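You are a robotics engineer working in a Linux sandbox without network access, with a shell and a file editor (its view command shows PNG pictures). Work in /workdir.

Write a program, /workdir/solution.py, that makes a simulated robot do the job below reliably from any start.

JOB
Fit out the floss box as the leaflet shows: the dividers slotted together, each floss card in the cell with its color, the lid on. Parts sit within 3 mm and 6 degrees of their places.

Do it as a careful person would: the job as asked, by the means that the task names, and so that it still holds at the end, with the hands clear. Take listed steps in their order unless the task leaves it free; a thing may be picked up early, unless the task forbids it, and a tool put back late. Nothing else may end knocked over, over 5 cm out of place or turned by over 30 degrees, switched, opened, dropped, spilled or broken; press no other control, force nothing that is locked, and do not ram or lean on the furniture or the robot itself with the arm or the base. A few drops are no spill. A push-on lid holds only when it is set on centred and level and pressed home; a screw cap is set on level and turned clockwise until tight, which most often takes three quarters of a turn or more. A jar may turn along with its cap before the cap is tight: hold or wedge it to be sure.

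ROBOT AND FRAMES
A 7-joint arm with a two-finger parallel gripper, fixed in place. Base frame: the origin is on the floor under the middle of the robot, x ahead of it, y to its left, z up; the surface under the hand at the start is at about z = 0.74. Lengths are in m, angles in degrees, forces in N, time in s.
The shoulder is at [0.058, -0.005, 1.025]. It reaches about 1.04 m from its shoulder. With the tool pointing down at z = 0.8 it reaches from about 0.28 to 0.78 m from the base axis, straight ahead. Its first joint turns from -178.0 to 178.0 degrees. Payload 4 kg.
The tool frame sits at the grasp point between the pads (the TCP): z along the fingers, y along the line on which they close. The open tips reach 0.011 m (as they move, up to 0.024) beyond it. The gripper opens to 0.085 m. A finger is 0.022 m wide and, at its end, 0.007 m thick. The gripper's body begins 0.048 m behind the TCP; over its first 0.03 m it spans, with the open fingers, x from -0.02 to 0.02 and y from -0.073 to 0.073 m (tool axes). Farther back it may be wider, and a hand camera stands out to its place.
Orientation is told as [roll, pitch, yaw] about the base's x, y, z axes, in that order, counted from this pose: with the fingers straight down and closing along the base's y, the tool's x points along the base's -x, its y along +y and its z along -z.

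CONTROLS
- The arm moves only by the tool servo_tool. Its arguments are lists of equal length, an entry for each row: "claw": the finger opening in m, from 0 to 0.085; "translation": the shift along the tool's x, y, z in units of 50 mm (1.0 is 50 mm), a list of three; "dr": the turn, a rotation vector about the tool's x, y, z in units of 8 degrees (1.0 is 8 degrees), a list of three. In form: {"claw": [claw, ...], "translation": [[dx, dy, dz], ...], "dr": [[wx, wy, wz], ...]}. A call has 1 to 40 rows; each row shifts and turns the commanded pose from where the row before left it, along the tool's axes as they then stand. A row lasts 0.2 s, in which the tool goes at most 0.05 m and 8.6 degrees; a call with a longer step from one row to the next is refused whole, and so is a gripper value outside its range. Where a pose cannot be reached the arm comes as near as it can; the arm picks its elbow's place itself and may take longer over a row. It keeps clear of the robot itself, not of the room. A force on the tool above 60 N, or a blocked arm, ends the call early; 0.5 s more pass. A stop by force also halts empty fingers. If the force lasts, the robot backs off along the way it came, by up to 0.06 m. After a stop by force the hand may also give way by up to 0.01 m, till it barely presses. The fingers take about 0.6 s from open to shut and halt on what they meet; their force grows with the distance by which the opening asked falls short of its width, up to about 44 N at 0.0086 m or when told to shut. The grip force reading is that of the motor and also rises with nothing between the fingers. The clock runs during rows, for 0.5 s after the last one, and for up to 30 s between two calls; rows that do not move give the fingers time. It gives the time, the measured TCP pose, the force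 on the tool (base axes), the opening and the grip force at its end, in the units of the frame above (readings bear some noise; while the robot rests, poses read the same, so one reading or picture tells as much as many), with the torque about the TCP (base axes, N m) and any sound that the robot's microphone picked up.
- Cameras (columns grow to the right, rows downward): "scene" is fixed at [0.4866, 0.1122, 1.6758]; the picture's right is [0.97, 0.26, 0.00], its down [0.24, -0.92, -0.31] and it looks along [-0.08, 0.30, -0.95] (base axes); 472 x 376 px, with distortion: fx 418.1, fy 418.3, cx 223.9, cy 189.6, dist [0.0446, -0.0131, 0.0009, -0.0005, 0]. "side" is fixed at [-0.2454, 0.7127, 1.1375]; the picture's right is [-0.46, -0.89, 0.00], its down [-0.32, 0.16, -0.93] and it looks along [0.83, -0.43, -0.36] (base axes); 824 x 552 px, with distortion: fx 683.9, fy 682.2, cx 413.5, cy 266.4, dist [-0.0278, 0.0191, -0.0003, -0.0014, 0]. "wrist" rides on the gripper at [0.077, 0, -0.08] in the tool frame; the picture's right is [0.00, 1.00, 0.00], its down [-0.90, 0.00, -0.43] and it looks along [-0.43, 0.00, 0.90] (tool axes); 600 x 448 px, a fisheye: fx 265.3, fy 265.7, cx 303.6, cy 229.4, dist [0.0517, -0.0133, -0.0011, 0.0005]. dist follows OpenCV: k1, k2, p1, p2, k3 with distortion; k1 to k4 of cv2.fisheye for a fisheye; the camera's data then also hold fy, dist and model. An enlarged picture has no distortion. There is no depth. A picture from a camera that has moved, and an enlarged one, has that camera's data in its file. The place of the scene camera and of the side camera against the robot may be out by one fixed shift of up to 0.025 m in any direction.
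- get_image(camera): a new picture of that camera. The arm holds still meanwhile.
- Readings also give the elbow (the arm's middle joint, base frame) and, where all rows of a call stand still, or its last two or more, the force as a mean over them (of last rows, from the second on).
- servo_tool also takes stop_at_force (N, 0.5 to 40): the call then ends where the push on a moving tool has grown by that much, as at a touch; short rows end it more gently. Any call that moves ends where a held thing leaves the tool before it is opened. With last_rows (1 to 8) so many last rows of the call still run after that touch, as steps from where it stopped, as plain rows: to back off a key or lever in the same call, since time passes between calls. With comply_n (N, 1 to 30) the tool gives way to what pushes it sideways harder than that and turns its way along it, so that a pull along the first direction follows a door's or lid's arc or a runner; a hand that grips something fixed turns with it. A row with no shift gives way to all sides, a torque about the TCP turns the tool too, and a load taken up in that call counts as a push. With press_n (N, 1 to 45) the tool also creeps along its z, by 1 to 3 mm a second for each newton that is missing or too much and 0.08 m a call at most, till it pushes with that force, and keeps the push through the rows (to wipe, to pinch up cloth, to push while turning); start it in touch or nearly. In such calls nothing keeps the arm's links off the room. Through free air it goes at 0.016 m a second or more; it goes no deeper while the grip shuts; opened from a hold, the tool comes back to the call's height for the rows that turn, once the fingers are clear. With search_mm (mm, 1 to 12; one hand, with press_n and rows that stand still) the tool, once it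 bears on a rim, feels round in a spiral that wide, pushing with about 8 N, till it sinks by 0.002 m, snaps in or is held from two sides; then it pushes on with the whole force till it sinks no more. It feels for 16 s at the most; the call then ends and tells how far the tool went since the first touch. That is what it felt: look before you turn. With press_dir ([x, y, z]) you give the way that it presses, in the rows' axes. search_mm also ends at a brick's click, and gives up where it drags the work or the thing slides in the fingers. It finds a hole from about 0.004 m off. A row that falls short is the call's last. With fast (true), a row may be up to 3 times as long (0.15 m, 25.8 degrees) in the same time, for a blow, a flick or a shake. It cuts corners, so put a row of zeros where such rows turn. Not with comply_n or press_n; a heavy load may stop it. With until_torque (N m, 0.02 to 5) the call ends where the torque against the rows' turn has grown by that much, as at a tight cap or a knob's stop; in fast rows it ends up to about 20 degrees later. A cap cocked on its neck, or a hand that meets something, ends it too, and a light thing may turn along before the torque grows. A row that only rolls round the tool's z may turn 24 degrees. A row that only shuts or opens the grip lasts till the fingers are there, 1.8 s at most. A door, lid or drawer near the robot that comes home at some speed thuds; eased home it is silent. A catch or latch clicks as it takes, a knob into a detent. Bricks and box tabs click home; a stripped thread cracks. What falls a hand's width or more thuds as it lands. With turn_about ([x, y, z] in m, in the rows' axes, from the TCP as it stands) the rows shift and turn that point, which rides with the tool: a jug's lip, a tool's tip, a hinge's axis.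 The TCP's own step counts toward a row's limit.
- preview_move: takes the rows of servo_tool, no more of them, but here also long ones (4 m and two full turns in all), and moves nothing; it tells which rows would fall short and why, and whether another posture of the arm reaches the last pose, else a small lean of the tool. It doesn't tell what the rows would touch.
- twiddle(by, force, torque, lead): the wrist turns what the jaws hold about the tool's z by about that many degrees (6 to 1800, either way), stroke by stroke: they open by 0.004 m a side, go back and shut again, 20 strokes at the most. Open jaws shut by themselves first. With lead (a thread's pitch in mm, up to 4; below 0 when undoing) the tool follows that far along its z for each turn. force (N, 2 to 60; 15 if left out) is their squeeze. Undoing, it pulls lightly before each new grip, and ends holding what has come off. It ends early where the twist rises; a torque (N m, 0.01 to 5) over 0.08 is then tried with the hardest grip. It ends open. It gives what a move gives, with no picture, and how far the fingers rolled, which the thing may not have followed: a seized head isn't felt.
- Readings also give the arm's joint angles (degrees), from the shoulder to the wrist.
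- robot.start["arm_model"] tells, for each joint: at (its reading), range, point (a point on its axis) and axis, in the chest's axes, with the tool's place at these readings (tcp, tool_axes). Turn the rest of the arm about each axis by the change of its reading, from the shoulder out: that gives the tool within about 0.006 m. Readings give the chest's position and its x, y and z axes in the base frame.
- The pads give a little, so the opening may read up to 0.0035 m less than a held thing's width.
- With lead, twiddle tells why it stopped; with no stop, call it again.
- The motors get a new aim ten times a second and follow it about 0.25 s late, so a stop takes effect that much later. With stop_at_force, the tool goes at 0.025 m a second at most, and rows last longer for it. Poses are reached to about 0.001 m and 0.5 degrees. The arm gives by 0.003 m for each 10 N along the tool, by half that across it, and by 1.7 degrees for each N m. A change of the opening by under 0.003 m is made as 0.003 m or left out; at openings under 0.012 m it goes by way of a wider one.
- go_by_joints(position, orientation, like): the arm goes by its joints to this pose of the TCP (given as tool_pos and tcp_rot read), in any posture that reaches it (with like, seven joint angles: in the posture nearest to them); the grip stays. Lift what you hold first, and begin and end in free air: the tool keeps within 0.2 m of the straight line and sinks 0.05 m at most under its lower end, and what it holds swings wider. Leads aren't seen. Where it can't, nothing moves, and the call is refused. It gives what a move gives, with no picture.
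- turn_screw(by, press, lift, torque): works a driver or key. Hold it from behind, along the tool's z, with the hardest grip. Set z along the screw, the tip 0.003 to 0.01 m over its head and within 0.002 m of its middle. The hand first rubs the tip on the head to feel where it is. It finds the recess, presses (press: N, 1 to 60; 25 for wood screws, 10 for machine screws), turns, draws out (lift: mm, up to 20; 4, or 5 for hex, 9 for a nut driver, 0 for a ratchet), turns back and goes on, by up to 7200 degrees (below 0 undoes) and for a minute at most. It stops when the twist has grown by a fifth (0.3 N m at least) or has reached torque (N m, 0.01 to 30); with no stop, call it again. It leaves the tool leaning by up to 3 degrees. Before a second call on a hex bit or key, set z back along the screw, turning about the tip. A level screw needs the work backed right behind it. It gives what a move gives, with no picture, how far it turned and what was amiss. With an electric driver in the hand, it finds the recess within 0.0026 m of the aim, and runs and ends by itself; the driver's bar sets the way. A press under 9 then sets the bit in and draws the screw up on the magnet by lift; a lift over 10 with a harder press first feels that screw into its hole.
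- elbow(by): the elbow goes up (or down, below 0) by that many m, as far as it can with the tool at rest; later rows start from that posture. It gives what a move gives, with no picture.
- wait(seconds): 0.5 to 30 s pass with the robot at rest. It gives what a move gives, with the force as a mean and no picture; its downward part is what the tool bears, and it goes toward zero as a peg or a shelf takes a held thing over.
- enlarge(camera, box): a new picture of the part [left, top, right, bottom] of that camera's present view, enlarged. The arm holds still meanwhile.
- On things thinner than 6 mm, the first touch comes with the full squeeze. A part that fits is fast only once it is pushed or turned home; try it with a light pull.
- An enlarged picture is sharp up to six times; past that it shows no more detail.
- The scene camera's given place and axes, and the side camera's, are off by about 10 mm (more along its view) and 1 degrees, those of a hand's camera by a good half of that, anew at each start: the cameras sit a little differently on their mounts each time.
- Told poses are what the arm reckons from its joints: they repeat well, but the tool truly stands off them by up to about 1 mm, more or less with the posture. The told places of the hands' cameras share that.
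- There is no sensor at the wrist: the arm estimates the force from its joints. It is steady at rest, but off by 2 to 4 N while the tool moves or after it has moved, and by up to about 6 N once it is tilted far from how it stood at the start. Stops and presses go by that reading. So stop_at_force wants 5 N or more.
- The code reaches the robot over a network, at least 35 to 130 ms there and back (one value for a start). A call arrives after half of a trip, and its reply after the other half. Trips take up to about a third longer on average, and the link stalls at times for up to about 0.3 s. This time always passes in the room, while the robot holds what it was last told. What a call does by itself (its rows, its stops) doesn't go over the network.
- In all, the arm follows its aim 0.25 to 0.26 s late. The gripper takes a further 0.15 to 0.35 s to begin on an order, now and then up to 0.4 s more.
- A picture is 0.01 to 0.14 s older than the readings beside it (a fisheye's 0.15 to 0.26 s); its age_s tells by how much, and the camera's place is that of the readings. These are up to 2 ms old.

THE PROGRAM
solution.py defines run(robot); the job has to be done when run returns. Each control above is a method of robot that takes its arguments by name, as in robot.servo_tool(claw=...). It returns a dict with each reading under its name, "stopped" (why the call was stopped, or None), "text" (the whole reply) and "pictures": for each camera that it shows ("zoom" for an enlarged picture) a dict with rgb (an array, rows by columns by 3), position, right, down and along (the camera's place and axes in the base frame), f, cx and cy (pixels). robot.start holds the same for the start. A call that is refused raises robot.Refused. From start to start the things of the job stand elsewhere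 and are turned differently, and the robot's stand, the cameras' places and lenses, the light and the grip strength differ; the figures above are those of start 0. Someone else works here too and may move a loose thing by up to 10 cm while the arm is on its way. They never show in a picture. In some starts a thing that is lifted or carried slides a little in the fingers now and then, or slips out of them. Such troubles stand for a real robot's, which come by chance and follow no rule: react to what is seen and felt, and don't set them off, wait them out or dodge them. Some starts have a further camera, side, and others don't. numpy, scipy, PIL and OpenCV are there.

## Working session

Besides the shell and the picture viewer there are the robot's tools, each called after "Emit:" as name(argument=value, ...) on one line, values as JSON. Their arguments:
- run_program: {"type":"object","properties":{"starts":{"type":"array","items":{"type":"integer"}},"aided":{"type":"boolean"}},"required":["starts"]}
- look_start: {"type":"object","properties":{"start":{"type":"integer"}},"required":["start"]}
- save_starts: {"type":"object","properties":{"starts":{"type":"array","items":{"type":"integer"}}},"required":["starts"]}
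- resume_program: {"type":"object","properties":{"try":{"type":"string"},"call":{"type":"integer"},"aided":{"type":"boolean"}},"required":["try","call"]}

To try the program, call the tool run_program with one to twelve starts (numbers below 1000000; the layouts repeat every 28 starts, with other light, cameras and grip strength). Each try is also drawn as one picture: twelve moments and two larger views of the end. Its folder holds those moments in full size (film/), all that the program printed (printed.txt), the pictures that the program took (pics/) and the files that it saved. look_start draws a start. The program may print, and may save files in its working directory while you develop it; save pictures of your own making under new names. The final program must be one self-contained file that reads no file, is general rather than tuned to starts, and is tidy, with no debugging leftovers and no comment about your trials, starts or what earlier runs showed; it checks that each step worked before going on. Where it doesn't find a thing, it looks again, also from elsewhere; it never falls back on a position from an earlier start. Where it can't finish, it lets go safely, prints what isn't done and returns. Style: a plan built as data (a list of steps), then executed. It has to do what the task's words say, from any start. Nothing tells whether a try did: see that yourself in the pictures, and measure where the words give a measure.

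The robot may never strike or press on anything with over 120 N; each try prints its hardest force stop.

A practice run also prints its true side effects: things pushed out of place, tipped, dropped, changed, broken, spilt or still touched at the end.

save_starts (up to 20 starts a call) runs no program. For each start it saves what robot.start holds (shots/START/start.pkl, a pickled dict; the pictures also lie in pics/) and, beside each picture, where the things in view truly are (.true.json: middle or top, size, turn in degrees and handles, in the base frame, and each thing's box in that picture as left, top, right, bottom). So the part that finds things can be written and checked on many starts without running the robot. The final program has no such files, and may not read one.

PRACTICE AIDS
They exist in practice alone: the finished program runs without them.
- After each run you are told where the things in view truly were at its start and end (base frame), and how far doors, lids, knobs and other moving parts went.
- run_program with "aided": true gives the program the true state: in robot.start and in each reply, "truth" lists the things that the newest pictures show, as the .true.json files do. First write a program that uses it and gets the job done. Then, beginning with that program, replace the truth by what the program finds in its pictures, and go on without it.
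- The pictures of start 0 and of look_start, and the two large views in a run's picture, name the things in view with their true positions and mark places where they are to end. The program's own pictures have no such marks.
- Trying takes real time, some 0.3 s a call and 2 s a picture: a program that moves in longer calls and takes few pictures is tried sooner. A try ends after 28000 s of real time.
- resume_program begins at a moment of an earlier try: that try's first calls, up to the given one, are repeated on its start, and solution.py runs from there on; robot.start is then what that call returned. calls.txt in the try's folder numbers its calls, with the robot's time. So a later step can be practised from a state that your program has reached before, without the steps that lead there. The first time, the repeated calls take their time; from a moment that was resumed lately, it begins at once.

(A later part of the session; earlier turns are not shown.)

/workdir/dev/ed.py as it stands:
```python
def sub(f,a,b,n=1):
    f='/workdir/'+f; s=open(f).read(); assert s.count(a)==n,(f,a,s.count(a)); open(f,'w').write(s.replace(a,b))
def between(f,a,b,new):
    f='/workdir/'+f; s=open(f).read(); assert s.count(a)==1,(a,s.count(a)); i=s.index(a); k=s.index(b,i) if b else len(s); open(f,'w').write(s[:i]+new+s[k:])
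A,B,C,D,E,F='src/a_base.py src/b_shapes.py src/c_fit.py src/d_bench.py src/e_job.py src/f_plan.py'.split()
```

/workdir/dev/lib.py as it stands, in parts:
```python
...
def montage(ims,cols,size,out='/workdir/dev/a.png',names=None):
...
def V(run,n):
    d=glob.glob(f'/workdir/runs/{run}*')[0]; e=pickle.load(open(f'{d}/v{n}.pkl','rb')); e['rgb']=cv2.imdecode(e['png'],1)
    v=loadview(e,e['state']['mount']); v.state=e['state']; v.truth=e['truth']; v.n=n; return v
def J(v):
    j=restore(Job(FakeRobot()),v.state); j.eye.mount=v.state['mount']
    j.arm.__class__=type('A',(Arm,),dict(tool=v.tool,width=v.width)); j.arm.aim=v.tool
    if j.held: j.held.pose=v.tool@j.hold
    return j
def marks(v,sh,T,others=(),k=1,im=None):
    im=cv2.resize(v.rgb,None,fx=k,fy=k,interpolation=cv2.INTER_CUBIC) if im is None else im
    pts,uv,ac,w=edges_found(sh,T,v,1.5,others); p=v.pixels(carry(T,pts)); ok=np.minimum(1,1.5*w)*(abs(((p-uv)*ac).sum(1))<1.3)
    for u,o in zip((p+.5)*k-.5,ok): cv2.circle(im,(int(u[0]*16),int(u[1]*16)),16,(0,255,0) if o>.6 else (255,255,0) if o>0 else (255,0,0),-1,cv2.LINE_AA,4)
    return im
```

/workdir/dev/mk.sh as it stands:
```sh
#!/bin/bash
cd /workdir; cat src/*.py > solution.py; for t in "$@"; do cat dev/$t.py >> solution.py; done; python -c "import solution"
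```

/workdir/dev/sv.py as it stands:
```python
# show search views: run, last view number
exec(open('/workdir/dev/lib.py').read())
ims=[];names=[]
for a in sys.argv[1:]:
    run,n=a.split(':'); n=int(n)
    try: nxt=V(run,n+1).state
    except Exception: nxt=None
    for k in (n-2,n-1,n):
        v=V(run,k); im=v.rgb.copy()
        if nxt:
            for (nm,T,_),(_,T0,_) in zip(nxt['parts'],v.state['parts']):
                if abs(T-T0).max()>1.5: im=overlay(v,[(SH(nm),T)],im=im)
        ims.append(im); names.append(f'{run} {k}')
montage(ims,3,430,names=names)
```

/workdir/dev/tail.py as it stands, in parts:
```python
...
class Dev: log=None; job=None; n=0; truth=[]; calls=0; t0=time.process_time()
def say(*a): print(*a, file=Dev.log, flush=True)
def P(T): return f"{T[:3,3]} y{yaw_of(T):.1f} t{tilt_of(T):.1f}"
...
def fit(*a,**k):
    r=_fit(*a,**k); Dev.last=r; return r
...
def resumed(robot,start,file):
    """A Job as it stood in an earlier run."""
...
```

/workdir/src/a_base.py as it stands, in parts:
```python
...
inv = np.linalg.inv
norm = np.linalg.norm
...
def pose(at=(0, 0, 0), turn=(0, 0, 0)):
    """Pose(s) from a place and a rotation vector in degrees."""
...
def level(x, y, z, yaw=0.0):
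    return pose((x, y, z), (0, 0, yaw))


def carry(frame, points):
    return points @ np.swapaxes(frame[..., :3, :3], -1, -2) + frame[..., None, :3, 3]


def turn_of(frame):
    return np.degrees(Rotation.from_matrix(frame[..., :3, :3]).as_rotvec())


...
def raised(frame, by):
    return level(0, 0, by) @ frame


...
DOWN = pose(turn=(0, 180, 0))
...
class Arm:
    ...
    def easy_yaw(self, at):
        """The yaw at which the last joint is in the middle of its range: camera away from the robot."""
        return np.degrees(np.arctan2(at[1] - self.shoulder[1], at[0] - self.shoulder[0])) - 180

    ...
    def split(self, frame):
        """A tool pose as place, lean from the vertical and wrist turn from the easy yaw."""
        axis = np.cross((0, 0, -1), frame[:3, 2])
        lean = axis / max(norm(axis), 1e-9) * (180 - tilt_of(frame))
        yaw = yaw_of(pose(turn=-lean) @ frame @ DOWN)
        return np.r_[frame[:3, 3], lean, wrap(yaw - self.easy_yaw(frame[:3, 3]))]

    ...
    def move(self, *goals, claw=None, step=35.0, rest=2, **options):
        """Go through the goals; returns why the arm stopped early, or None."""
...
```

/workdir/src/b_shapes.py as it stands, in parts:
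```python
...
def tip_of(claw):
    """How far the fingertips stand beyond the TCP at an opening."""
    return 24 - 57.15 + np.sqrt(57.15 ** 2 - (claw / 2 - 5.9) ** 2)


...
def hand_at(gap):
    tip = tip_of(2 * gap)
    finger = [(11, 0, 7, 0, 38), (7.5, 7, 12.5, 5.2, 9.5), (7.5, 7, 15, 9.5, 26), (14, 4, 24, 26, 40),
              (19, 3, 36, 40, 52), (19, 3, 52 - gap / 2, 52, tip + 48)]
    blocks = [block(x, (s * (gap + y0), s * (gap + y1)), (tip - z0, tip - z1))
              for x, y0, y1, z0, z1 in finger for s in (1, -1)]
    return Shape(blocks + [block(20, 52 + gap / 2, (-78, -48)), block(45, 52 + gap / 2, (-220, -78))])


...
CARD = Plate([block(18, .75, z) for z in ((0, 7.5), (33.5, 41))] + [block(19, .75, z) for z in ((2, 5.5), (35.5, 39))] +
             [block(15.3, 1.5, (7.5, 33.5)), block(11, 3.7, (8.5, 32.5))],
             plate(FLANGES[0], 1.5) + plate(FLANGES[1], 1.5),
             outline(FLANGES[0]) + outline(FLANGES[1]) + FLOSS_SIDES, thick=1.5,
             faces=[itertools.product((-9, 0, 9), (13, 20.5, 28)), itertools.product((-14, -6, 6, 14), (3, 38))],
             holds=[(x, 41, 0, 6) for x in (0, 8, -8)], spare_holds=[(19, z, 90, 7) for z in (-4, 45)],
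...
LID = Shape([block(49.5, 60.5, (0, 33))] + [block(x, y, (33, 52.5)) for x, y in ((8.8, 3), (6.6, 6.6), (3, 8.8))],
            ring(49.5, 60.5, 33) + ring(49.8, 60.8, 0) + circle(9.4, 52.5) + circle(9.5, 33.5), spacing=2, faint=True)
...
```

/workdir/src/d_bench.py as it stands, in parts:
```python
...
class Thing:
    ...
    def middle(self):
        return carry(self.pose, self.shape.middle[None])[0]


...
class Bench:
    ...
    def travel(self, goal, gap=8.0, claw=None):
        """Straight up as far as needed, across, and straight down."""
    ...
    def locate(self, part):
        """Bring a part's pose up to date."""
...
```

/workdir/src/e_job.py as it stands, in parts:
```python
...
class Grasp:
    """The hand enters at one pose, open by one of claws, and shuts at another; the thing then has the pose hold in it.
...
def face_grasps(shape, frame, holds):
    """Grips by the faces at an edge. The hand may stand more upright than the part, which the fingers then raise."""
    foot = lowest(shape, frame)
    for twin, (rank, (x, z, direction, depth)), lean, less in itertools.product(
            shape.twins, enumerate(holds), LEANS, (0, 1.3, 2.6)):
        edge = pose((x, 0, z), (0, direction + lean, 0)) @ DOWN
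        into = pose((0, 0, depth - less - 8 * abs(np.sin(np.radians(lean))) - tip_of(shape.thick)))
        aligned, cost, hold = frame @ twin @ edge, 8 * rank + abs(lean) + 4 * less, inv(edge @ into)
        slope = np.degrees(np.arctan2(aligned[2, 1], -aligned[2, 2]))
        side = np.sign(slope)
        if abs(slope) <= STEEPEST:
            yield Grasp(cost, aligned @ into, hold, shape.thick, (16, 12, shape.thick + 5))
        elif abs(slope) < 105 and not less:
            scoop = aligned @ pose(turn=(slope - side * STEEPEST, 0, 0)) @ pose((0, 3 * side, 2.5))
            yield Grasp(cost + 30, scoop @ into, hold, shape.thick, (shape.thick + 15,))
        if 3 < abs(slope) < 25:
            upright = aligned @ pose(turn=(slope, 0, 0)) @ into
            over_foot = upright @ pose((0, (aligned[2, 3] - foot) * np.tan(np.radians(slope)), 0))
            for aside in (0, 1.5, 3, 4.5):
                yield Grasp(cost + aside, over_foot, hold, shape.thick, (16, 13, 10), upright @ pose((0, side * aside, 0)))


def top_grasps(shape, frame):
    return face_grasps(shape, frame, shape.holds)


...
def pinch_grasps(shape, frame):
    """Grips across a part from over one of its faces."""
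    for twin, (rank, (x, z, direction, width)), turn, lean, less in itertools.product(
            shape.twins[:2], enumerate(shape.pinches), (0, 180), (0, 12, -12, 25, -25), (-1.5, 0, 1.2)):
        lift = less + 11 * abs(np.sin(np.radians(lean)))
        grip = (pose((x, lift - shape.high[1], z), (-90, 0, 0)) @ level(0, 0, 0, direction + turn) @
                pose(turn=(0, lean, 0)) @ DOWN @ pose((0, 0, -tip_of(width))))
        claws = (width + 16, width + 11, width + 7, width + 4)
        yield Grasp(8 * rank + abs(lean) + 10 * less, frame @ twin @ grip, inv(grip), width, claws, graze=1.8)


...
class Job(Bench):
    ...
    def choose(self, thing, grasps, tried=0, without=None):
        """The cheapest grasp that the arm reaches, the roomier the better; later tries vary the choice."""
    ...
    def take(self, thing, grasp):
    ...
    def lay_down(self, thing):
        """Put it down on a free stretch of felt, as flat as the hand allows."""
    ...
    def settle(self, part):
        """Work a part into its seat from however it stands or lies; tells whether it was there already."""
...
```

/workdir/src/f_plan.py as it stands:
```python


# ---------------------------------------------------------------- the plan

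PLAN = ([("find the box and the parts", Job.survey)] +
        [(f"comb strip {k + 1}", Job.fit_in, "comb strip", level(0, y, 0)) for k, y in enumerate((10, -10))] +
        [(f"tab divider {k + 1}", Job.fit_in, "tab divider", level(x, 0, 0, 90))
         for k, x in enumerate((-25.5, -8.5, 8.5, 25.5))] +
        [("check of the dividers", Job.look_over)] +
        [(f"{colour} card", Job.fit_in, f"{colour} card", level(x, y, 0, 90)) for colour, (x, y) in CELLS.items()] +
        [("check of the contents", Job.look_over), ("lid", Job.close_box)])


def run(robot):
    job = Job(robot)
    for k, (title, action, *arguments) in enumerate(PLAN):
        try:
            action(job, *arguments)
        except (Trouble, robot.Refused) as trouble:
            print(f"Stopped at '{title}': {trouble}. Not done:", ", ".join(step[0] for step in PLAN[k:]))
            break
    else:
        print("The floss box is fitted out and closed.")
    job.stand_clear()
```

```bash
cd /workdir; sed -n '/===== lid/,$p' runs/038_start0/log.txt | grep -v "^  view" | cut -c1-170 | head -60
```

```text
===== lid call 522 cpu 88
    move c523 t741.5 [627.9 242.7 902.4] [27.  -7.8  0.   7.1] e[ 0.3  0.1 -0.3] w85.2 j[10 44  9] F[-2.0, 0.5, 0.6]  
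    move c525 t744.5 [584.8 331.2 896.5] [ -9.5 -26.4  -0.   -9. ] e[-0.1 -0.3  0.6] w85.2 j[ 37  51 -44] F[-1.9, -1.8, 2.8]  
 lid [668.4 307.5 750. ] y44.9 t0.0 0.6756543517112732
 take lid w19 lean 0 cost 2 claw 36 scoop False
    move c527 t747.4 [668.1 307.3 834.8] [  0.2   0.1   0.  -12.3] e[-0.3 -0.2 -1.1] w36.4 j[ 15  78 -18] F[0.2, -0.2, 2.6]  
    move c528 t749.2 [668.4 307.7 814.1] [  0.1   0.1   0.  -12.3] e[0.  0.2 0.2] w36.4 j[ 16  75 -18] F[-1.9, -1.2, 2.9]  
    move c529 t750.3 [668.6 307.6 814.3] [  0.1   0.    0.  -12.3] e w20.1 j[ 16  75 -18] F[-1.0, -1.5, 3.4]  
    move c530 t755.0 [470.5 414.9 860.5] [-0.2 -0.1 -0.  59.5] e[0.1 0.6 0.9] w20.1 j[30 67 40] F[-0.5, -0.3, -1.4]  
  refit box v[146] q0.51 False [470.8 414.5 748.7] y-44.8 t0.0 d[ 0.1  0.4 -0. ][-0.   0.   0.2] ERR[-0.6 -0.7  0.2] ty-45.0 tt0
    move c532 t759.2 [406.8 287.8 982.4] [22.5 -4.8  0.   7.6] e[ 0.  -0.4  0.4] w20.1 j[-4 42 16] F[-0.5, -2.1, 1.1]  
    move c534 t761.9 [330.8 365.1 977.6] [  5.5 -22.4   0.  -10.1] e[-0. -0.  0.] w20.1 j[ 36  50 -48] F[-2.4, -2.6, -0.6]  
    move c536 t769.6 [470.2 413.9 859.6] [-0.   0.1  0.  59.4] e[-0.  -0.3  0. ] w20.1 j[37 70 36] F[-1.6, -0.1, 0.8]  
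  refit box v[149] q0.55 False [470.2 415.1 748.7] y-45.4 t0.0 d[-0.6  0.6  0. ][-0.   0.  -0.4] ERR[-0.8 -0.8  0.2] ty-45.0 tt0
    move c538 t774.0 [406.9 288.4 982. ] [22.6 -5.1  0.   7.3] e[0.3 0.3 0. ] w20.1 j[ 4 42  8] F[-1.6, 0.5, 0.3]  
    move c540 t776.6 [330.9 364.7 977.9] [  5.4 -22.5   0.  -10.1] e[ 0.3 -0.3  0.3] w20.1 j[ 39  51 -50] F[-0.4, -3.0, 1.1]  
    move c542 t784.2 [470.2 413.6 859.2] [ 0.1 -0.2  0.  59.1] e[-0.5 -0.2 -0.4] w19.6 j[41 71 33] F[-1.5, -1.1, 1.5]  
  refit box v[152] q0.55 True [469.9 414.8 748.7] y-45.1 t0.0 d[-1.3  0.1  0. ][-0.  -0.   0.2] ERR[-1.1 -0.2  0.2] ty-45.0 tt0
  lid hold [-1.7 -0.1 63.5] [  0.3   0.  150.4] q0.61
    move c545 t785.8 [469.4 417.3 858.7] [-0.3  0.   0.  59.6] e[-0.1  0.6 -0.5] w19.6 j[41 72 34] F[0.0, -3.5, 1.0]  
    move c546 t787.5 [469.9 416.3 840.3] [-0.2  0.   0.  59.7] e[ 0.4 -0.4  1.1] w19.6 j[42 69 33] F[-1.5, 0.7, 3.0]  
    move c547 t788.9 [469.4 416.7 838.8] [-0.1 -0.1 -0.  59.5] e[-0.1  0.   0.6] w19.6 j[42 69 33] F[0.9, -1.7, 4.1]  
    move c548 t790.9 [469.3 416.9 838.4] [-0.2  0.   0.  59.6] e[-0.2  0.2  9.2] w19.6 j[42 69 33] F[-0.2, -1.5, 2.7] stopped in row 7: the force on the tool changed by a
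    move c549 t792.5 [469.7 416.5 859. ] [-0.3  0.   0.  59.6] e[ 0.2 -0.2 -0.2] w19.6 j[40 72 34] F[-2.4, 0.2, -1.0]  
  refit box v[154] q0.64 True [470.5 414.8 748.7] y-45.1 t0.0 d[0.4 0.4 0. ][-0. -0.  0.] ERR[-0.5 -0.2  0.2] ty-45.0 tt0
  lid hold [-1.7  1.2 61.8] [ -1.9   3.5 141.7] q0.64
    move c552 t794.2 [472.  416.7 857.4] [ 0.   3.2  0.  51.1] e[-0.4  0.5 -0.1] w19.6 j[37 73 29] F[-1.3, -0.7, -0.1]  
    move c553 t795.9 [472.4 416.1 837.3] [ 0.   3.1  0.  51.2] e[ 0.  -0.1 -0.2] w19.6 j[38 71 29] F[1.0, -0.3, 2.6]  
    move c554 t797.1 [472.4 416.1 836.9] [ 0.   3.1  0.  51.2] e[ 0.  -0.1  0.4] w19.6 j[38 71 29] F[0.6, -0.5, 2.5]  
    move c555 t799.9 [471.8 416.6 830.4] [ 0.1  2.5  0.  51.1] e[-0.6  0.4  2.9] w19.6 j[38 70 28] F[-1.9, -0.7, 7.2] it fell short 
    move c556 t801.4 [472.6 415.6 854. ] [ 0.1  3.5  0.  51.2] e[ 0.2 -0.6 -3.5] w19.6 j[36 73 30] F[-1.7, -0.6, 1.2] it fell short 
    move c557 t802.6 [472.5 415.7 858. ] [ 0.2  3.   0.  51.2] e[ 0.1 -0.5  0.5] w19.6 j[36 73 30] F[-0.8, 0.1, 0.5]  
  refit box v[156] q0.61 True [468.8 412.6 748.7] y-44.8 t0.0 d[ 0.4 -2.7  0. ][0.  0.  0.3] ERR[-0.2 -0.4  0.2] ty-45.0 tt0
  lid hold [-1.6  1.4 62.6] [ -1.7   3.6 141.3] q0.84
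    move c560 t804.1 [470.7 414.2 858.7] [ 0.2  3.   0.  51.2] e[0.1 0.1 0.4] w19.6 j[36 73 29] F[-0.2, -0.5, 0.0]  
    move c561 t805.9 [471.  414.6 838.6] [ 0.3  2.9  0.  51.2] e[0.4 0.5 0.3] w19.6 j[37 70 29] F[-0.4, -1.0, 1.8]  
    move c562 t807.3 [470.3 414.7 837.5] [ 0.3  2.9  0.  51.1] e[-0.3  0.6  0.2] w19.6 j[37 70 28] F[0.3, -1.8, 2.7]  
    move c563 t810.0 [470.6 414.3 830.8] [-0.   2.9  0.  51.1] e[0.  0.2 2.5] w19.6 j[39 70 28] F[-2.2, -1.3, 5.9] it fell short 
    move c564 t811.6 [471.  413.8 856. ] [ 0.1  3.3  0.  51.2] e[ 0.4 -0.3 -2.3] w19.6 j[37 73 29] F[-1.7, -0.8, -0.2]  
  refit box v[158] q0.68 True [467.1 411.6 748.7] y-44.7 t0.0 d[-0.5 -2.   0. ][-0.  -0.   0.1] ERR[-0.9 -0.4  0.2] ty-45.0 tt0
  lid hold [-1.5  1.5 63.1] [ -1.5   3.8 141.1] q0.81
    move c567 t813.1 [469.1 413.2 857.9] [ 0.1  3.3  0.  51.1] e[ 0.2  0.1 -0.9] w19.6 j[37 73 29] F[-1.5, -2.0, 1.0]  
    move c568 t814.9 [468.3 413.2 837.2] [ 0.1  3.1  0.  51.1] e[-0.6  0.1 -1.6] w19.6 j[38 70 28] F[-0.7, 0.7, 1.0]  
    move c569 t816.1 [468.2 413.1 837.4] [ 0.1  3.2  0.  51.1] e[-0.7 -0.  -0.4] w19.6 j[38 70 28] F[-1.2, 0.3, 1.1]  
    move c570 t818.6 [469.1 413.7 830.8] [-0.  3.  0. 51.] e[0.2 0.6 2. ] w19.6 j[38 70 28] F[-3.0, -0.5, 3.9]  
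    move c571 t821.8 [468.8 413.3 829. ] [ 0.1  2.8  0.  51.1] e[-0.1  0.2 15.2] w20.1 j[38 69 28] F[-1.4, 0.5, 4.0] stopped in row 13: the force on the tool changed by a
    move c572 t823.4 [469.9 413.2 857.5] [-0.6  3.7  0.  51.2] e[ 1.   0.1 -1.3] w20.1 j[36 74 30] F[-2.6, 0.2, 1.2]  
  refit box v[160] q0.71 True [466.7 410.9 748.7] y-44.2 t0.0 d[ 0.2 -0.8  0. ][ 0.  -0.   0.5] ERR[-0.3 -0.1  0.2] ty-44.0 tt0
  lid hold [-1.4  1.8 62.8] [ -1.3   3.8 140.6] q0.83
    move c575 t825.0 [468.3 412.5 858.5] [-0.6  3.7  0.  51.1] e[ 0.2  0.  -0. ] w20.1 j[36 74 29] F[-2.5, -0.1, 0.8]  
    move c576 t826.7 [468.5 412.5 838.7] [-0.5  3.5  0.  51.2] e[0.4 0.  0.2] w20.1 j[37 71 29] F[-0.9, 0.7, 3.9]  
    move c577 t828.1 [468.2 412.4 838.4] [-0.4  3.2  0.  51.1] e[ 0.1 -0.1  0.9] w20.1 j[37 71 28] F[0.3, 0.9, 4.3]  
    move c578 t830.9 [467.2 412.6 829.9] [-0.6  3.4  0.  51. ] e[-0.9  0.1  1.4] w20.1 j[37 70 28] F[-2.1, -1.8, 3.0]  
    move c579 t833.5 [466.9 412.  829. ] [-0.4  3.   0.  50.9] e[-1.2 -0.5 15.5] w20.1 j[37 69 28] F[-1.1, -2.0, 1.3] stopped in row 10: the force on the tool changed by 
TROUBLE the lid does not go on
 lay_down lid call 579
    move c580 t837.6 [600.2 328.3 829.9] [-0.1  0.6  0.   0. ] e[-0.1 -0.7 -2.4] w20.1 j[ 27  70 -14] F[-1.1, -1.2, -0.4] it fell short 
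    move c581 t838.8 [600.1 329.7 832.4] [ 0.   0.1  0.  -0.1] e[-0.2  0.7  0.1] w20.1 j[ 27  70 -14] F[-0.9, -0.8, 0.6]  
    move c582 t840.2 [600.4 329.8 821.2] [ 0.   0.1  0.  -0.1] e[0.1 0.8 0.1] w20.1 j[ 27  69 -14] F[-1.3, -0.7, 2.0]  
    move c583 t841.8 [600.8 328.7 818.6] [0.  0.1 0.  0. ] e[ 0.5 -0.3  0.5] w20.1 j[ 27  68 -14] F[-2.0, -1.0, 3.6]  
```

```bash
cd /workdir; cat > dev/u8.py <<'E'
exec(open('/workdir/dev/lib.py').read())
ims=[];names=[]
for run,n in (('038_start0',153),('038_start0',155),('038_start0',157)):
    v=V(run,n); j=J(v)
    for spread,kw in (((1.5, 1.5, 1, 0.4, 0.4, 2),dict(rounds=5)), ((4, 4, 6, 10, 10, 20),dict(rounds=5)),((4, 4, 6, 10, 10, 20),dict(rounds=6,tries=2500))):
        t=time.time(); T,q=fit(LID,j.lid.pose,[v],spread,**kw); H=inv(v.tool)@T
        print(n,f'q{q:.2f}',H[:3,3],turn_of(H@DOWN),f'{time.time()-t:.1f}s')
    ims.append(marks(v,LID,T)); names.append(n)
montage(ims,3,560,names=names)
E
python dev/u8.py
```

```text
153 q0.50 [-1.59 -0.07 63.49] [  0.31   0.04 150.33] 0.1s
153 q0.81 [-3.26  0.05 65.17] [ -3.54  -0.88 141.9 ] 0.2s
153 q0.81 [-3.24  0.06 65.14] [ -3.48  -0.83 141.9 ] 0.2s
155 q0.47 [-2.93  0.39 63.09] [  0.25  -0.03 150.33] 0.1s
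155 q0.67 [-0.29  1.56 63.8 ] [  0.87   5.   141.62] 0.2s
155 q0.69 [-3.08 -0.55 63.84] [ -3.92  -2.65 141.68] 0.2s
157 q0.71 [-1.62  1.38 62.3 ] [ -1.78   3.46 141.27] 0.1s
157 q0.83 [-1.05  2.15 63.57] [ -1.02   5.4  141.22] 0.2s
157 q0.84 [-2.17  0.66 65.4 ] [ -2.37   0.69 141.34] 0.2s
```

View /workdir/dev/a.png

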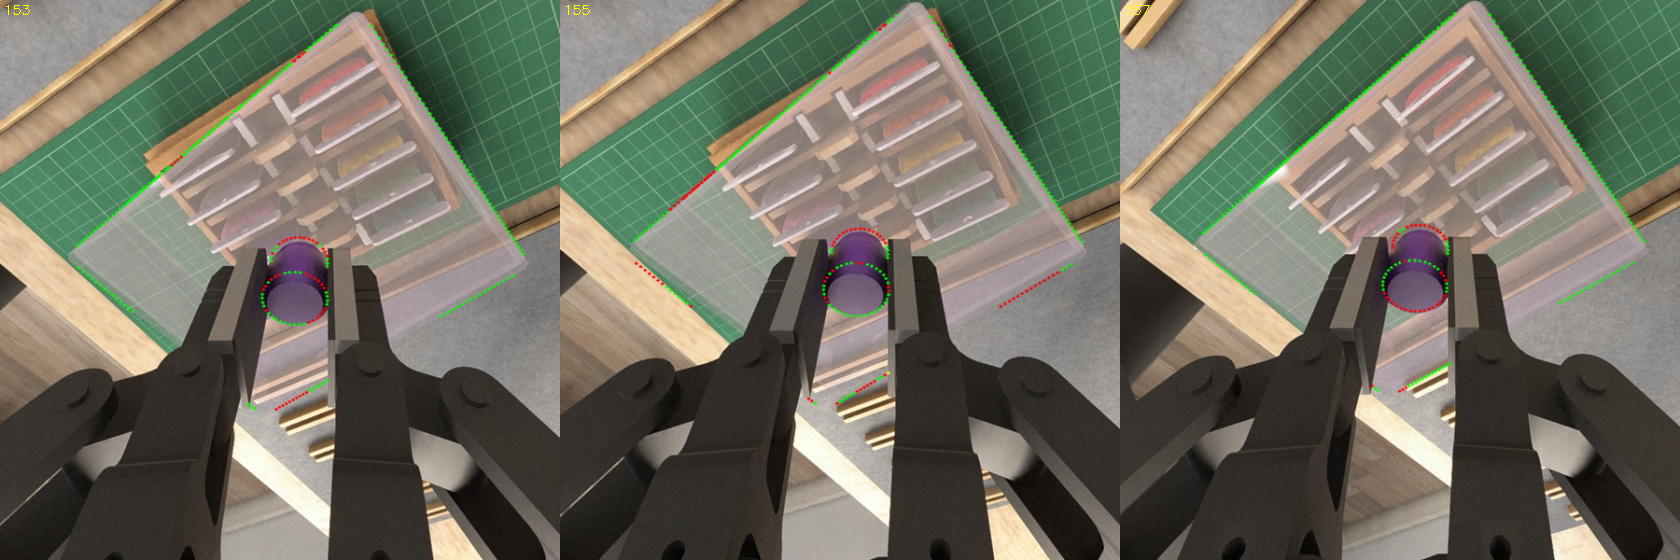

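```bash
cd /workdir; grep -n "lid hold" runs/038_start[57]/log.txt; grep -n -B3 "lid hold" runs/038_start[57]/log.txt | grep view; cat > dev/u8.py <<'E'
exec(open('/workdir/dev/lib.py').read())
for a in sys.argv[1:]:
    run,n=a.split(':'); n=int(n)
    v=V(run,n); j=J(v); print(a,j.hold[:3,3],turn_of(j.hold@DOWN))
    for spread,kw in (((1.5, 1.5, 1, 0.4, 0.4, 2),dict(rounds=5)), ((3, 3, 2, .4, .4, 15),dict(rounds=5,tries=1500)),((4, 4, 6, 10, 10, 20),dict(rounds=6,tries=2500))):
        t=time.time(); T,q=fit(LID,j.lid.pose,[v],spread,**kw); H=inv(v.tool)@T
        print('   ',f'q{q:.2f}',H[:3,3],turn_of(H@DOWN))
E
python dev/u8.py 038_start0:146 038_start0:149 038_start0:152 038_start0:153 038_start0:157
```

```text
runs/038_start5/log.txt:753:  lid hold [-8.2 -0.4 63. ] [ -6.3 -10.8  59.8] q0.70
runs/038_start7/log.txt:734:  lid hold [ 0.4  0.  62.6] [ -0.5  -0.  150.3] q0.86
runs/038_start5/log.txt-750-  view 124 call 421
runs/038_start5/log.txt-752-  view 125 call 422
runs/038_start7/log.txt-731-  view 126 call 408
runs/038_start7/log.txt-733-  view 127 call 409
038_start0:146 [ 0.   -0.   63.89] [  0.   0. 150.]
    q0.66 [ 0.39  0.01 63.47] [ -0.2    0.13 149.72]
    q0.66 [ 0.4  -0.01 63.41] [ -0.19   0.09 149.71]
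    q0.76 [ 3.65  0.23 63.74] [  6.39   4.18 149.24]
038_start0:149 [ 0.   -0.   63.89] [  0.   0. 150.]
    q0.68 [ 0.29  0.02 63.45] [ -0.23   0.08 149.7 ]
    q0.65 [ 0.31 -0.01 63.39] [ -0.2    0.04 149.7 ]
    q0.76 [ 3.63  0.17 63.7 ] [  6.52   4.11 149.22]
038_start0:152 [ 0.   -0.   63.89] [  0.   0. 150.]
    q0.57 [-1.78  0.46 63.14] [  0.16   0.01 149.64]
    q0.60 [-2.91  0.64 64.48] [  0.08   0.02 141.81]
    q0.83 [-3.77 -0.45 64.3 ] [ -4.29  -2.63 141.83]
038_start0:153 [ 0.   -0.   63.89] [  0.   0. 150.]
    q0.50 [-1.59 -0.07 63.49] [  0.31   0.04 150.33]
    q0.59 [-1.77 -0.21 64.9 ] [ -0.09   0.01 141.91]
    q0.81 [-3.24  0.06 65.14] [ -3.48  -0.83 141.9 ]
038_start0:157 [-1.74  1.23 61.82] [ -1.94   3.53 141.7 ]
    q0.71 [-1.62  1.38 62.3 ] [ -1.78   3.46 141.27]
    q0.69 [-1.74  1.56 62.65] [ -2.07   3.67 141.28]
    q0.84 [-2.17  0.66 65.4 ] [ -2.37   0.69 141.34]
```

```bash
cd /workdir; cp -r src dev/src_038; cat > /tmp/e1.py <<'E'
exec(open('/workdir/dev/ed.py').read())
sub(B,"(7.5, 7, 12.5, 5.2, 9.5)","(7.5, 7, 12, 3.6, 9.5)")
sub(E,"LEANS, (0, 1.3, 2.6)):","LEANS, (0, 1.5, 3)):")
sub(E,"yield Grasp(cost + 30, scoop @ into, hold, shape.thick, (shape.thick + 15,))","yield Grasp(cost + 30, scoop @ into, hold, shape.thick, (shape.thick + 15,), graze=1.2)")
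sub(E,"(0, 12, -12, 25, -25), (-1.5, 0, 1.2)):","(0, 12, -12, 25, -25), (-1.5, 0)):")
sub(E,"inv(grip), width, claws, graze=1.8)","inv(grip), width, claws, graze=2.8)")
E
python /tmp/e1.py
cat > dev/x9.py <<'E'
def run(robot):
    j=resumed(robot,0,'024_start0/s146.pkl'); a=j.arm
    def tr(p):
        t=min((x for x in Dev.truth if x['name']=='floss card'),key=lambda x:norm(np.multiply(x['centre'],1000)-p.middle)); return t['centre'],t['yaw'],t['tilt']
    tray=min(j.trays,key=lambda t:norm(t.pose[:2,3]-(330,550)))
    say('res tray',P(tray.pose),tray.shape.high,[ (P(t.pose),t.shape.high) for t in j.trays+[j.mat]])
    # nearest side
    k=min(range(4),key=lambda k:norm((tray.pose@level(0,0,0,90*k)@level(tray.shape.high[k%2],0,0))[:2,3]))
    side=tray.pose@level(0,0,0,90*k)@level(tray.shape.high[k%2],0,0)
    for off in (-12,-8,-5,0,8,12,15,18,22):
        T=side@level(off,0,0); T=min((T@level(0,0,0,t)@DOWN@pose((0,0,-tip_of(0))) for t in (90,-90)),key=a.twist)
        j.travel(raised(T,14),claw=0); a.move(raised(T,-9),step=1.5,stop_at_force=6,rest=1)
        say('res rim',off,f'{(a.tool-T)[2,3]:.1f}'); a.move(raised(T,14),step=10)
    card=[p for p in j.parts if p.name=='orange card'][0]
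    j.locate(card); j.take(card,j.choose(card,top_grasps(CARD,card.pose))); j.lay_down(card); j.locate(card)
    say('res laid',tr(card),P(card.pose))
    for press in (1.5,2.5,4):
      for d in ((20,0),(-20,0)):
        top=carry(card.pose,CARD.skin)[:,2].max()
        T=level(*card.middle[:2],top,a.easy_yaw(card.middle))@DOWN@pose((0,0,-tip_of(0)))
        j.travel(raised(T,10),claw=0); a.move(raised(T,-press),step=2,stop_at_force=18,rest=2); f=a.reading['wrist_force']
        a.move(level(*d,-press)@T,step=4,stop_at_force=15,rest=1); a.move(level(*d,10)@T,step=5)
        c=tr(card); say('res drag',press,d,f,c); card.pose[:2,3]+=np.multiply(c[0],1000)[:2]-card.middle[:2]
    j.locate(card); card.seat=level(-17,32.5,0,90)
    j.settle(card); say('res end',tr(card))
E
dev/mk.sh tail x9
```

```text
(no output)
```

Emit:
resume_program(try="024_start0", call=146, aided=true)

```text
start 0: the program crashed; ended at 839 s after 283 calls; force stops 0; side effects: none; picture: runs/040_start0/film.png
truly, at the start (base frame, m): floss box middle [0.47, 0.414, 0.758], turned -45.0 degrees; comb strip middle [0.619, 0.145, 0.762], turned 45.0 degrees; comb strip middle [0.649, 0.115, 0.762], turned 45.0 degrees; tab divider middle [0.499, 0.265, 0.769], turned -45.0 degrees; tab divider middle [0.529, 0.235, 0.769], turned -45.0 degrees; tab divider middle [0.558, 0.205, 0.769], turned -45.0 degrees; tab divider middle [0.588, 0.176, 0.769], turned -45.0 degrees; floss card middle [0.337, 0.604, 0.77], turned -45.0 degrees; floss card middle [0.237, 0.569, 0.77], turned -45.0 degrees; floss card middle [0.402, 0.538, 0.77], turned -45.0 degrees; floss card middle [0.272, 0.669, 0.77], turned -45.0 degrees; floss card middle [0.302, 0.504, 0.77], turned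 -45.0 degrees; floss card middle [0.27, 0.536, 0.77], turned -45.0 degrees; floss card middle [0.369, 0.571, 0.77], turned -45.0 degrees; floss card middle [0.335, 0.471, 0.77], turned -45.0 degrees; floss card middle [0.304, 0.636, 0.77], turned -45.0 degrees
truly, at the end (base frame, m): floss box middle [0.534, 0.448, 0.758], turned -44.0 degrees; comb strip middle [0.54, 0.456, 0.76], turned -44.0 degrees; comb strip middle [0.526, 0.441, 0.76], turned -44.0 degrees; tab divider middle [0.515, 0.466, 0.767], turned -44.0 degrees; tab divider middle [0.527, 0.454, 0.768], turned -44.0 degrees; tab divider middle [0.54, 0.443, 0.768], turned -44.0 degrees; tab divider middle [0.552, 0.431, 0.767], turned -44.0 degrees; floss card middle [0.532, 0.496, 0.769], turned -44.0 degrees; floss card middle [0.212, 0.513, 0.754], turned -80.0 degrees; floss card middle [0.402, 0.539, 0.77], turned -45.0 degrees; floss card middle [0.272, 0.669, 0.77], turned -45.0 degrees; floss card middle [0.302, 0.504, 0.77], turned -45.0 degrees; floss card middle [0.271, 0.535, 0.77], turned -45.0 degrees; floss card middle [0.369, 0.571, 0.77], turned -45.0 degrees; floss card middle [0.335, 0.472, 0.77], turned -45.0 degrees; floss card middle [0.304, 0.636, 0.77], turned -45.0 degrees
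Traceback (most recent call last):
  File "solution.py", line 1752, in run
    j.settle(card); say('res end',tr(card))
    ~~~~~~~~^^^^^^
  File "solution.py", line 1629, in new
    r=old(self,*a,**k)
  File "solution.py", line 1505, in settle
    self.persist(attempt, 14)
    ~~~~~~~~~~~~^^^^^^^^^^^^^
  File "solution.py", line 1472, in persist
    raise Trouble(trouble)
<run_path>.Trouble: the fingers missed the orange card
```

```bash
cd /workdir; grep -h "^res\|TROUBLE\|Error\|^ take\|^ search\|^ shelve\|^ push" runs/040_start0/log.txt | cut -c1-260
```

```text
res tray [298.2 571.5 749.8] y135.0 t0.0 [134. 147.   0.] [('[627.7 242.  749.8] y135.0 t0.0', array([132., 147.,   0.])), ('[298.2 571.5 749.8] y135.0 t0.0', array([134., 147.,   0.])), ('[462.5 406.9 743. ] y45.0 t0.0', array([147.1,  78.5,   0. ]))]
res rim -12 0.6
res rim -8 0.4
res rim -5 0.4
res rim 0 0.3
res rim 8 0.3
res rim 12 -5.4
res rim 15 -9.4
res rim 18 -8.9
res rim 22 -8.4
 take orange card w1.5 lean 0 cost 1 claw 16 scoop False
 search orange card 7 v4 at [220.1 522. ] 1.30 0.59/0.64* 0.58/0.64 0.57/0.64 0.35/0.63 [194.8 529.2 753.9] y73.3 t89.8 ERR[-0.6 -0.8  0. ] ty-76.0 tt90
res laid ([0.215, 0.524, 0.754], -76.0, 90) [194.8 529.2 753.9] y73.3 t89.8
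res drag 1.5 (20, 0) [-3.0, -0.3, 6.3] ([0.221, 0.524, 0.754], -75.0, 90)
res drag 1.5 (-20, 0) [-1.8, -2.6, 3.8] ([0.218, 0.524, 0.754], -77.0, 90)
res drag 2.5 (20, 0) [-0.7, -3.3, 6.2] ([0.222, 0.525, 0.754], -74.0, 90)
res drag 2.5 (-20, 0) [-1.0, -2.0, 8.7] ([0.216, 0.525, 0.754], -77.0, 90)
res drag 4 (20, 0) [-2.6, -2.0, 9.9] ([0.222, 0.526, 0.754], -74.0, 90)
res drag 4 (-20, 0) [-1.4, -2.9, 8.9] ([0.218, 0.527, 0.754], -76.0, 90)
 search orange card 7 v7 at [218. 527.] 1.29 0.58/0.65* [197.6 532.6 754.4] y74.2 t89.9 ERR[-0.7 -0.1  0.4] ty-76.0 tt90
 search orange card 7 v10 at [217.3 526.9] 1.29 0.57/0.66* [197.8 532.3 754.3] y74.2 t89.9 ERR[-0.5 -0.4  0.3] ty-76.0 tt90
 take orange card w31 lean 0 cost 18 claw 35 scoop False
TROUBLE something is in the fingers' way
 search orange card 7 v15 at [217.5 526.6] 1.30 0.58/0.67* [197.7 532.6 754.1] y74.0 t90.0 ERR[-0.6 -0.1  0.1] ty-76.0 tt90
 take orange card w31 lean 12 cost 26 claw 35 scoop False
TROUBLE something is in the fingers' way
 search orange card 7 v20 at [217.4 526.9] 1.29 0.58/0.67* [198.9 533.1 754.8] y74.7 t90.0 ERR[-0.4 -0.5  0.8] ty-77.0 tt90
 take orange card w31 lean 12 cost 35 claw 35 scoop False
TROUBLE the fingers missed the orange card
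 search orange card 7 v25 at [218.6 527.5] 1.28 0.57/0.67* 0.57/0.67 0.55/0.67 0.54/0.67 [202.  537.7 754.7] y74.9 t90.2 ERR[-0.3 -0.8  0.7] ty-73.0 tt90
 push orange card call 132
 search orange card 7 v28 at [231.8 529.3] 1.16 0.49/0.69* [212.3 534.9 753.4] y74.6 t87.6 ERR[ 0.  -0.6  0.2] ty-68.0 tt90
 take orange card w31 lean 10 cost 25 claw 47 scoop False
TROUBLE the fingers missed the orange card
 search orange card 7 v33 at [232.  529.4] 1.28 0.57/0.66* [211.  534.4 754.2] y75.8 t90.0 ERR[-0.1 -0.8  0.2] ty-68.0 tt90
 take orange card w31 lean 12 cost 24 claw 47 scoop False
TROUBLE the fingers missed the orange card
 search orange card 7 v38 at [230.9 529.2] 1.28 0.57/0.68* [210.3 534.2 754.3] y76.9 t90.0 ERR[ 0.2 -0.6  0.3] ty-69.0 tt90
 take orange card w31 lean 12 cost 24 claw 47 scoop False
TROUBLE the fingers missed the orange card
 search orange card 7 v43 at [230.2 529.4] 1.23 0.54/0.67* [210.  534.7 753.8] y76.6 t89.2 ERR[-0.1 -0.1  0.1] ty-69.0 tt90
 push orange card call 191
TROUBLE there is no room to take the orange card
 search orange card 7 v46 at [229.9 529.9] 1.28 0.56/0.68* [210.1 534.7 754.5] y76.8 t89.8 ERR[-0.  -0.2  0.6] ty-69.0 tt90
 take orange card w31 lean 12 cost 19 claw 47 scoop False
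TROUBLE the fingers missed the orange card
 search orange card 7 v51 at [230.  529.8] 1.25 0.55/0.65* [208.4 532.  754.3] y73.1 t89.9 ERR[-0.  -1.   0.3] ty-70.0 tt90
 take orange card w31 lean 12 cost 21 claw 47 scoop False
TROUBLE the fingers missed the orange card
 search orange card 7 v56 at [228. 526.] 1.28 0.57/0.65* [203.5 531.9 754.4] y73.4 t90.1 ERR[-0.9 -0.1  0.4] ty-73.0 tt90
 take orange card w31 lean 12 cost 21 claw 47 scoop False
TROUBLE the fingers missed the orange card
 search orange card 7 v61 at [223.1 525.9] 1.29 0.58/0.65* [199.6 528.9 754.2] y74.1 t89.9 ERR[-0.7 -0.8  0.2] ty-75.0 tt90
 push orange card call 247
 search orange card 7 v64 at [209.8 525.8] 1.26 0.56/0.65* 0.54/0.65 0.54/0.65 0.50/0.65 [197.4 529.8 754.6] y74.0 t88.7 ERR[ 0.1 -0.1  1.1] ty-78.0 tt90
 take orange card w31 lean 1 cost 9 claw 38 scoop False
TROUBLE the fingers missed the orange card
 search orange card 7 v69 at [217.1 523.9] 1.26 0.56/0.66* 0.49/0.66 0.44/0.66 0.42/0.67 [192.8 519.9 753.8] y70.9 t89.7 ERR[-0.8 -0.8 -0.1] ty-109.0 tt90
 take orange card w31 lean 0 cost 8 claw 47 scoop False
TROUBLE the fingers missed the orange card
TROUBLE the fingers missed the orange card
```

```bash
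cd /workdir; sed -n '/res laid/,/search/p' runs/040_start0/log.txt | cut -c1-200 | head -24; grep -B3 "TROUBLE the fingers missed\|TROUBLE something" runs/040_start0/log.txt | grep move | cut -c1-170 | tail -22; python dev/sv.py 040_start0:4 040_start0:69
```

```text
res laid ([0.215, 0.524, 0.754], -76.0, 90) [194.8 529.2 753.9] y73.3 t89.8
    move c46 t346.2 [213.8 523.1 790.6] [-0.2 -0.  -0.   0.1] e[-0.6 -0.1 -0.9] w0.0 j[ 23  51 -17] F[-1.6, -1.7, 1.1]  
    move c47 t348.3 [213.8 522.9 781.6] [-0.1 -0.1 -0.   0.1] e[-0.6 -0.3  1.6] w0.0 j[ 23  50 -17] F[-3.0, -0.3, 6.3]  
    move c48 t350.3 [236.  522.6 780.3] [-0.2 -0.1 -0.   2.2] e[ 1.6 -0.6  0.3] w0.0 j[ 23  51 -15] F[-1.3, 1.2, 4.0]  
    move c49 t351.9 [233.4 523.5 790.7] [-0.2 -0.  -0.   2.1] e[-1.   0.3 -0.8] w0.0 j[ 23  52 -15] F[-2.0, -0.4, 0.4]  
res drag 1.5 (20, 0) [-3.0, -0.3, 6.3] ([0.221, 0.524, 0.754], -75.0, 90)
    move c50 t353.0 [233.1 523.7 823.3] [-0.2 -0.  -0.   2. ] e[-0.8  0.3  0.4] w0.0 j[ 22  56 -14] F[0.1, -0.5, -0.5]  
    move c51 t354.6 [220.3 523.9 791.2] [-0.2 -0.  -0.   0.3] e[-0.7 -0.1 -0.3] w0.0 j[ 22  52 -16] F[-0.5, -2.4, 2.2]  
    move c52 t356.8 [220.8 523.9 781.8] [-0.1 -0.1 -0.   0.3] e[-0.2 -0.1  1.8] w0.0 j[ 23  50 -17] F[-1.8, -2.6, 3.8]  
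    move c53 t358.5 [200.3 523.8 779.6] [-0.2 -0.  -0.  -1.7] e[-0.7 -0.2 -0.4] w0.0 j[ 23  50 -19] F[-1.6, -0.7, 1.1]  
    move c54 t360.1 [201.5 523.9 791. ] [-0.2 -0.  -0.  -1.6] e[ 0.5 -0.1 -0.5] w0.0 j[ 22  51 -18] F[-1.8, -1.0, -0.2]  
res drag 1.5 (-20, 0) [-1.8, -2.6, 3.8] ([0.218, 0.524, 0.754], -77.0, 90)
    move c55 t361.7 [217.8 524.2 790.9] [-0.2 -0.  -0.   0. ] e[-0.2  0.2 -0.6] w0.0 j[ 22  52 -17] F[1.7, -0.7, 0.6]  
    move c56 t364.0 [218.2 524.4 781.7] [-0.1 -0.1 -0.   0. ] e[0.2 0.4 2.7] w0.0 j[ 22  50 -17] F[-0.7, -3.3, 6.2] it fell short 
    move c57 t365.8 [240.8 523.1 778.4] [-0.1 -0.1 -0.   2.4] e[ 2.8 -0.9 -0.6] w0.0 j[ 23  51 -14] F[1.9, -2.2, 6.3] it fell short 
    move c58 t367.4 [235.1 524.8 789.7] [-0.1  0.   0.   1.9] e[-2.9  0.8 -1.8] w0.0 j[ 22  52 -14] F[-0.9, -0.8, 0.2] it fell short 
res drag 2.5 (20, 0) [-0.7, -3.3, 6.2] ([0.222, 0.525, 0.754], -74.0, 90)
    move c59 t368.6 [235.4 524.8 823.1] [-0.1  0.   0.   1.8] e[0.3 0.  0.2] w0.0 j[ 21  56 -14] F[-0.7, -1.5, 0.5]  
    move c60 t370.1 [222.2 524.8 791. ] [0.4 0.2 0.  0. ] e[ 0.2 -0.2 -0.5] w0.0 j[ 23  51 -17] F[0.3, -2.0, 2.3]  
    move c61 t372.5 [222.1 525.4 781.5] [ 0.3  0.2  0.  -0. ] e[0.1 0.4 2.5] w0.0 j[ 23  50 -17] F[-1.0, -2.0, 8.7] it fell short 
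    move c62 t374.5 [201.4 525.8 780.9] [ 0.2 -0.2  0.  -2. ] e[-0.6  0.8  1.9] w0.0 j[ 23  50 -20] F[0.1, 0.5, 10.4]  
    move c63 t376.0 [201.7 524.  788. ] [-0.  -0.1 -0.  -2. ] e[-0.3 -1.  -3.5] w0.0 j[ 23  50 -19] F[-2.2, -2.4, 1.0] it fell short 
res drag 2.5 (-20, 0) [-1.0, -2.0, 8.7] ([0.216, 0.525, 0.754], -77.0, 90)
    move c64 t377.0 [201.6 524.  789.2] [-0.  -0.1 -0.  -2. ] e[-0.1  0.  -0.3] w0.0 j[ 23  50 -19] F[-2.4, -2.4, 0.7]  
    move c165 t584.1 [236.4 527.3 776.2] [  3.3  11.4   0.  -85.9] e[ 0.9 -0.6  0.8] w46.7 j[  4  50 -83] F[0.2, -1.6, 4.7]  
    move c166 t585.8 [236.5 528.2 777.2] [  3.6  11.6   0.  -86.1] e w38.1 j[  4  50 -83] F[1.0, -1.5, 3.7]  
    move c180 t613.9 [238.8 526.7 797.3] [  3.2  11.5   0.  -84.6] e[-0.4 -0.1  0.2] w47.3 j[  8  53 -85] F[-1.6, -1.3, 0.5]  
    move c181 t615.7 [235.2 527.8 776.4] [  3.4  11.4   0.  -85. ] e[ 0.4 -0.2  0.8] w47.6 j[  8  50 -86] F[2.2, -0.9, 4.8]  
    move c182 t617.4 [235.1 528.7 777.2] [  3.7  11.2   0.  -85.2] e w38.1 j[  8  50 -86] F[1.1, -0.4, 5.1]  
    move c204 t659.3 [238.7 527.1 795.9] [ 3.2 11.4  0.  95.4] e[-0.2 -0.2 -0. ] w47.3 j[52 67 66] F[-0.6, -0.4, 2.6]  
    move c205 t661.1 [234.4 528.9 776.2] [ 3.6 11.4  0.  94.9] e[-0.2  0.3  1.8] w47.6 j[53 64 65] F[-1.8, -1.9, 7.4]  
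    move c206 t662.5 [236.9 531.6 786. ] [ 3.4 11.   0.  95. ] e w14.5 j[52 66 65] F[2.3, 2.2, 17.9]  
    move c220 t693.5 [236.6 522.5 795.5] [ 4.  11.1  0.  91.6] e[-0.2 -0.5 -0.1] w47.3 j[51 65 61] F[-1.2, -0.3, 1.7]  
    move c221 t695.2 [232.9 524.9 775.7] [ 4.1 11.1  0.  91.1] e[0.4 0.4 1.6] w47.3 j[54 63 60] F[-0.4, -1.1, 4.9]  
    move c222 t697.1 [233.9 527.2 784.8] [ 3.8 11.2  0.  91.3] e w20.7 j[53 65 61] F[0.2, 0.3, 18.5]  
    move c236 t727.6 [231.8 522.8 797. ] [ 3.5 11.5  0.  91.3] e[-0.4 -0.3 -0.1] w47.3 j[52 66 60] F[0.8, -1.5, 1.4]  
    move c237 t729.3 [228.3 524.5 777. ] [ 3.6 11.5  0.  90.9] e[0.5 0.  1.4] w47.3 j[53 64 60] F[0.1, -1.5, 5.4]  
    move c238 t731.2 [229.1 526.5 785.6] [ 3.5 11.2  0.  91.1] e w18.0 j[53 65 60] F[0.5, -1.7, 17.1]  
    move c263 t790.9 [216.1 523.7 796.4] [ 0.3 -1.4  0.  90. ] e[ 0.1 -0.  -0.1] w38.4 j[60 69 48] F[-2.3, -0.4, 3.1]  
    move c264 t792.7 [216.6 523.3 774.5] [ 0.3 -1.4  0.  90. ] e[ 0.  -0.5 -0. ] w38.4 j[62 67 47] F[-1.1, -1.8, 1.9]  
    move c265 t793.8 [217.8 529.3 793.2] [ 2.  -2.1  0.  89.8] e w11.2 j[62 67 47] F[-0.1, -1.1, 28.4]  
    move c279 t832.9 [211.6 512.1 793.4] [-0.1 -0.4 -0.  87.6] e[-0.4 -1.2 -0.5] w46.7 j[60 69 45] F[-0.3, -1.8, 1.9]  
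    move c280 t834.7 [212.2 513.2 771.6] [-0.1 -0.4 -0.  87.7] e[ 0.1 -0.1 -0.3] w46.7 j[61 67 44] F[-0.1, -1.8, 5.4]  
    move c281 t836.5 [211.7 512.9 772.8] [-0.1 -0.3 -0.  87.6] e w38.1 j[61 67 44] F[-0.8, -2.1, 4.3]  
    move c282 t837.7 [211.4 512.9 771.7] [-0.1 -0.3 -0.  87.6] e w46.7 j[61 67 44] F[-1.4, -0.7, 1.5]  
    move c283 t839.0 [212.2 513.  787.4] [-0.1 -0.3 -0.  87.7] e[ 0.1 -0.3 -0.3] w46.4 j[61 68 45] F[-0.3, -1.1, 1.7]  
```

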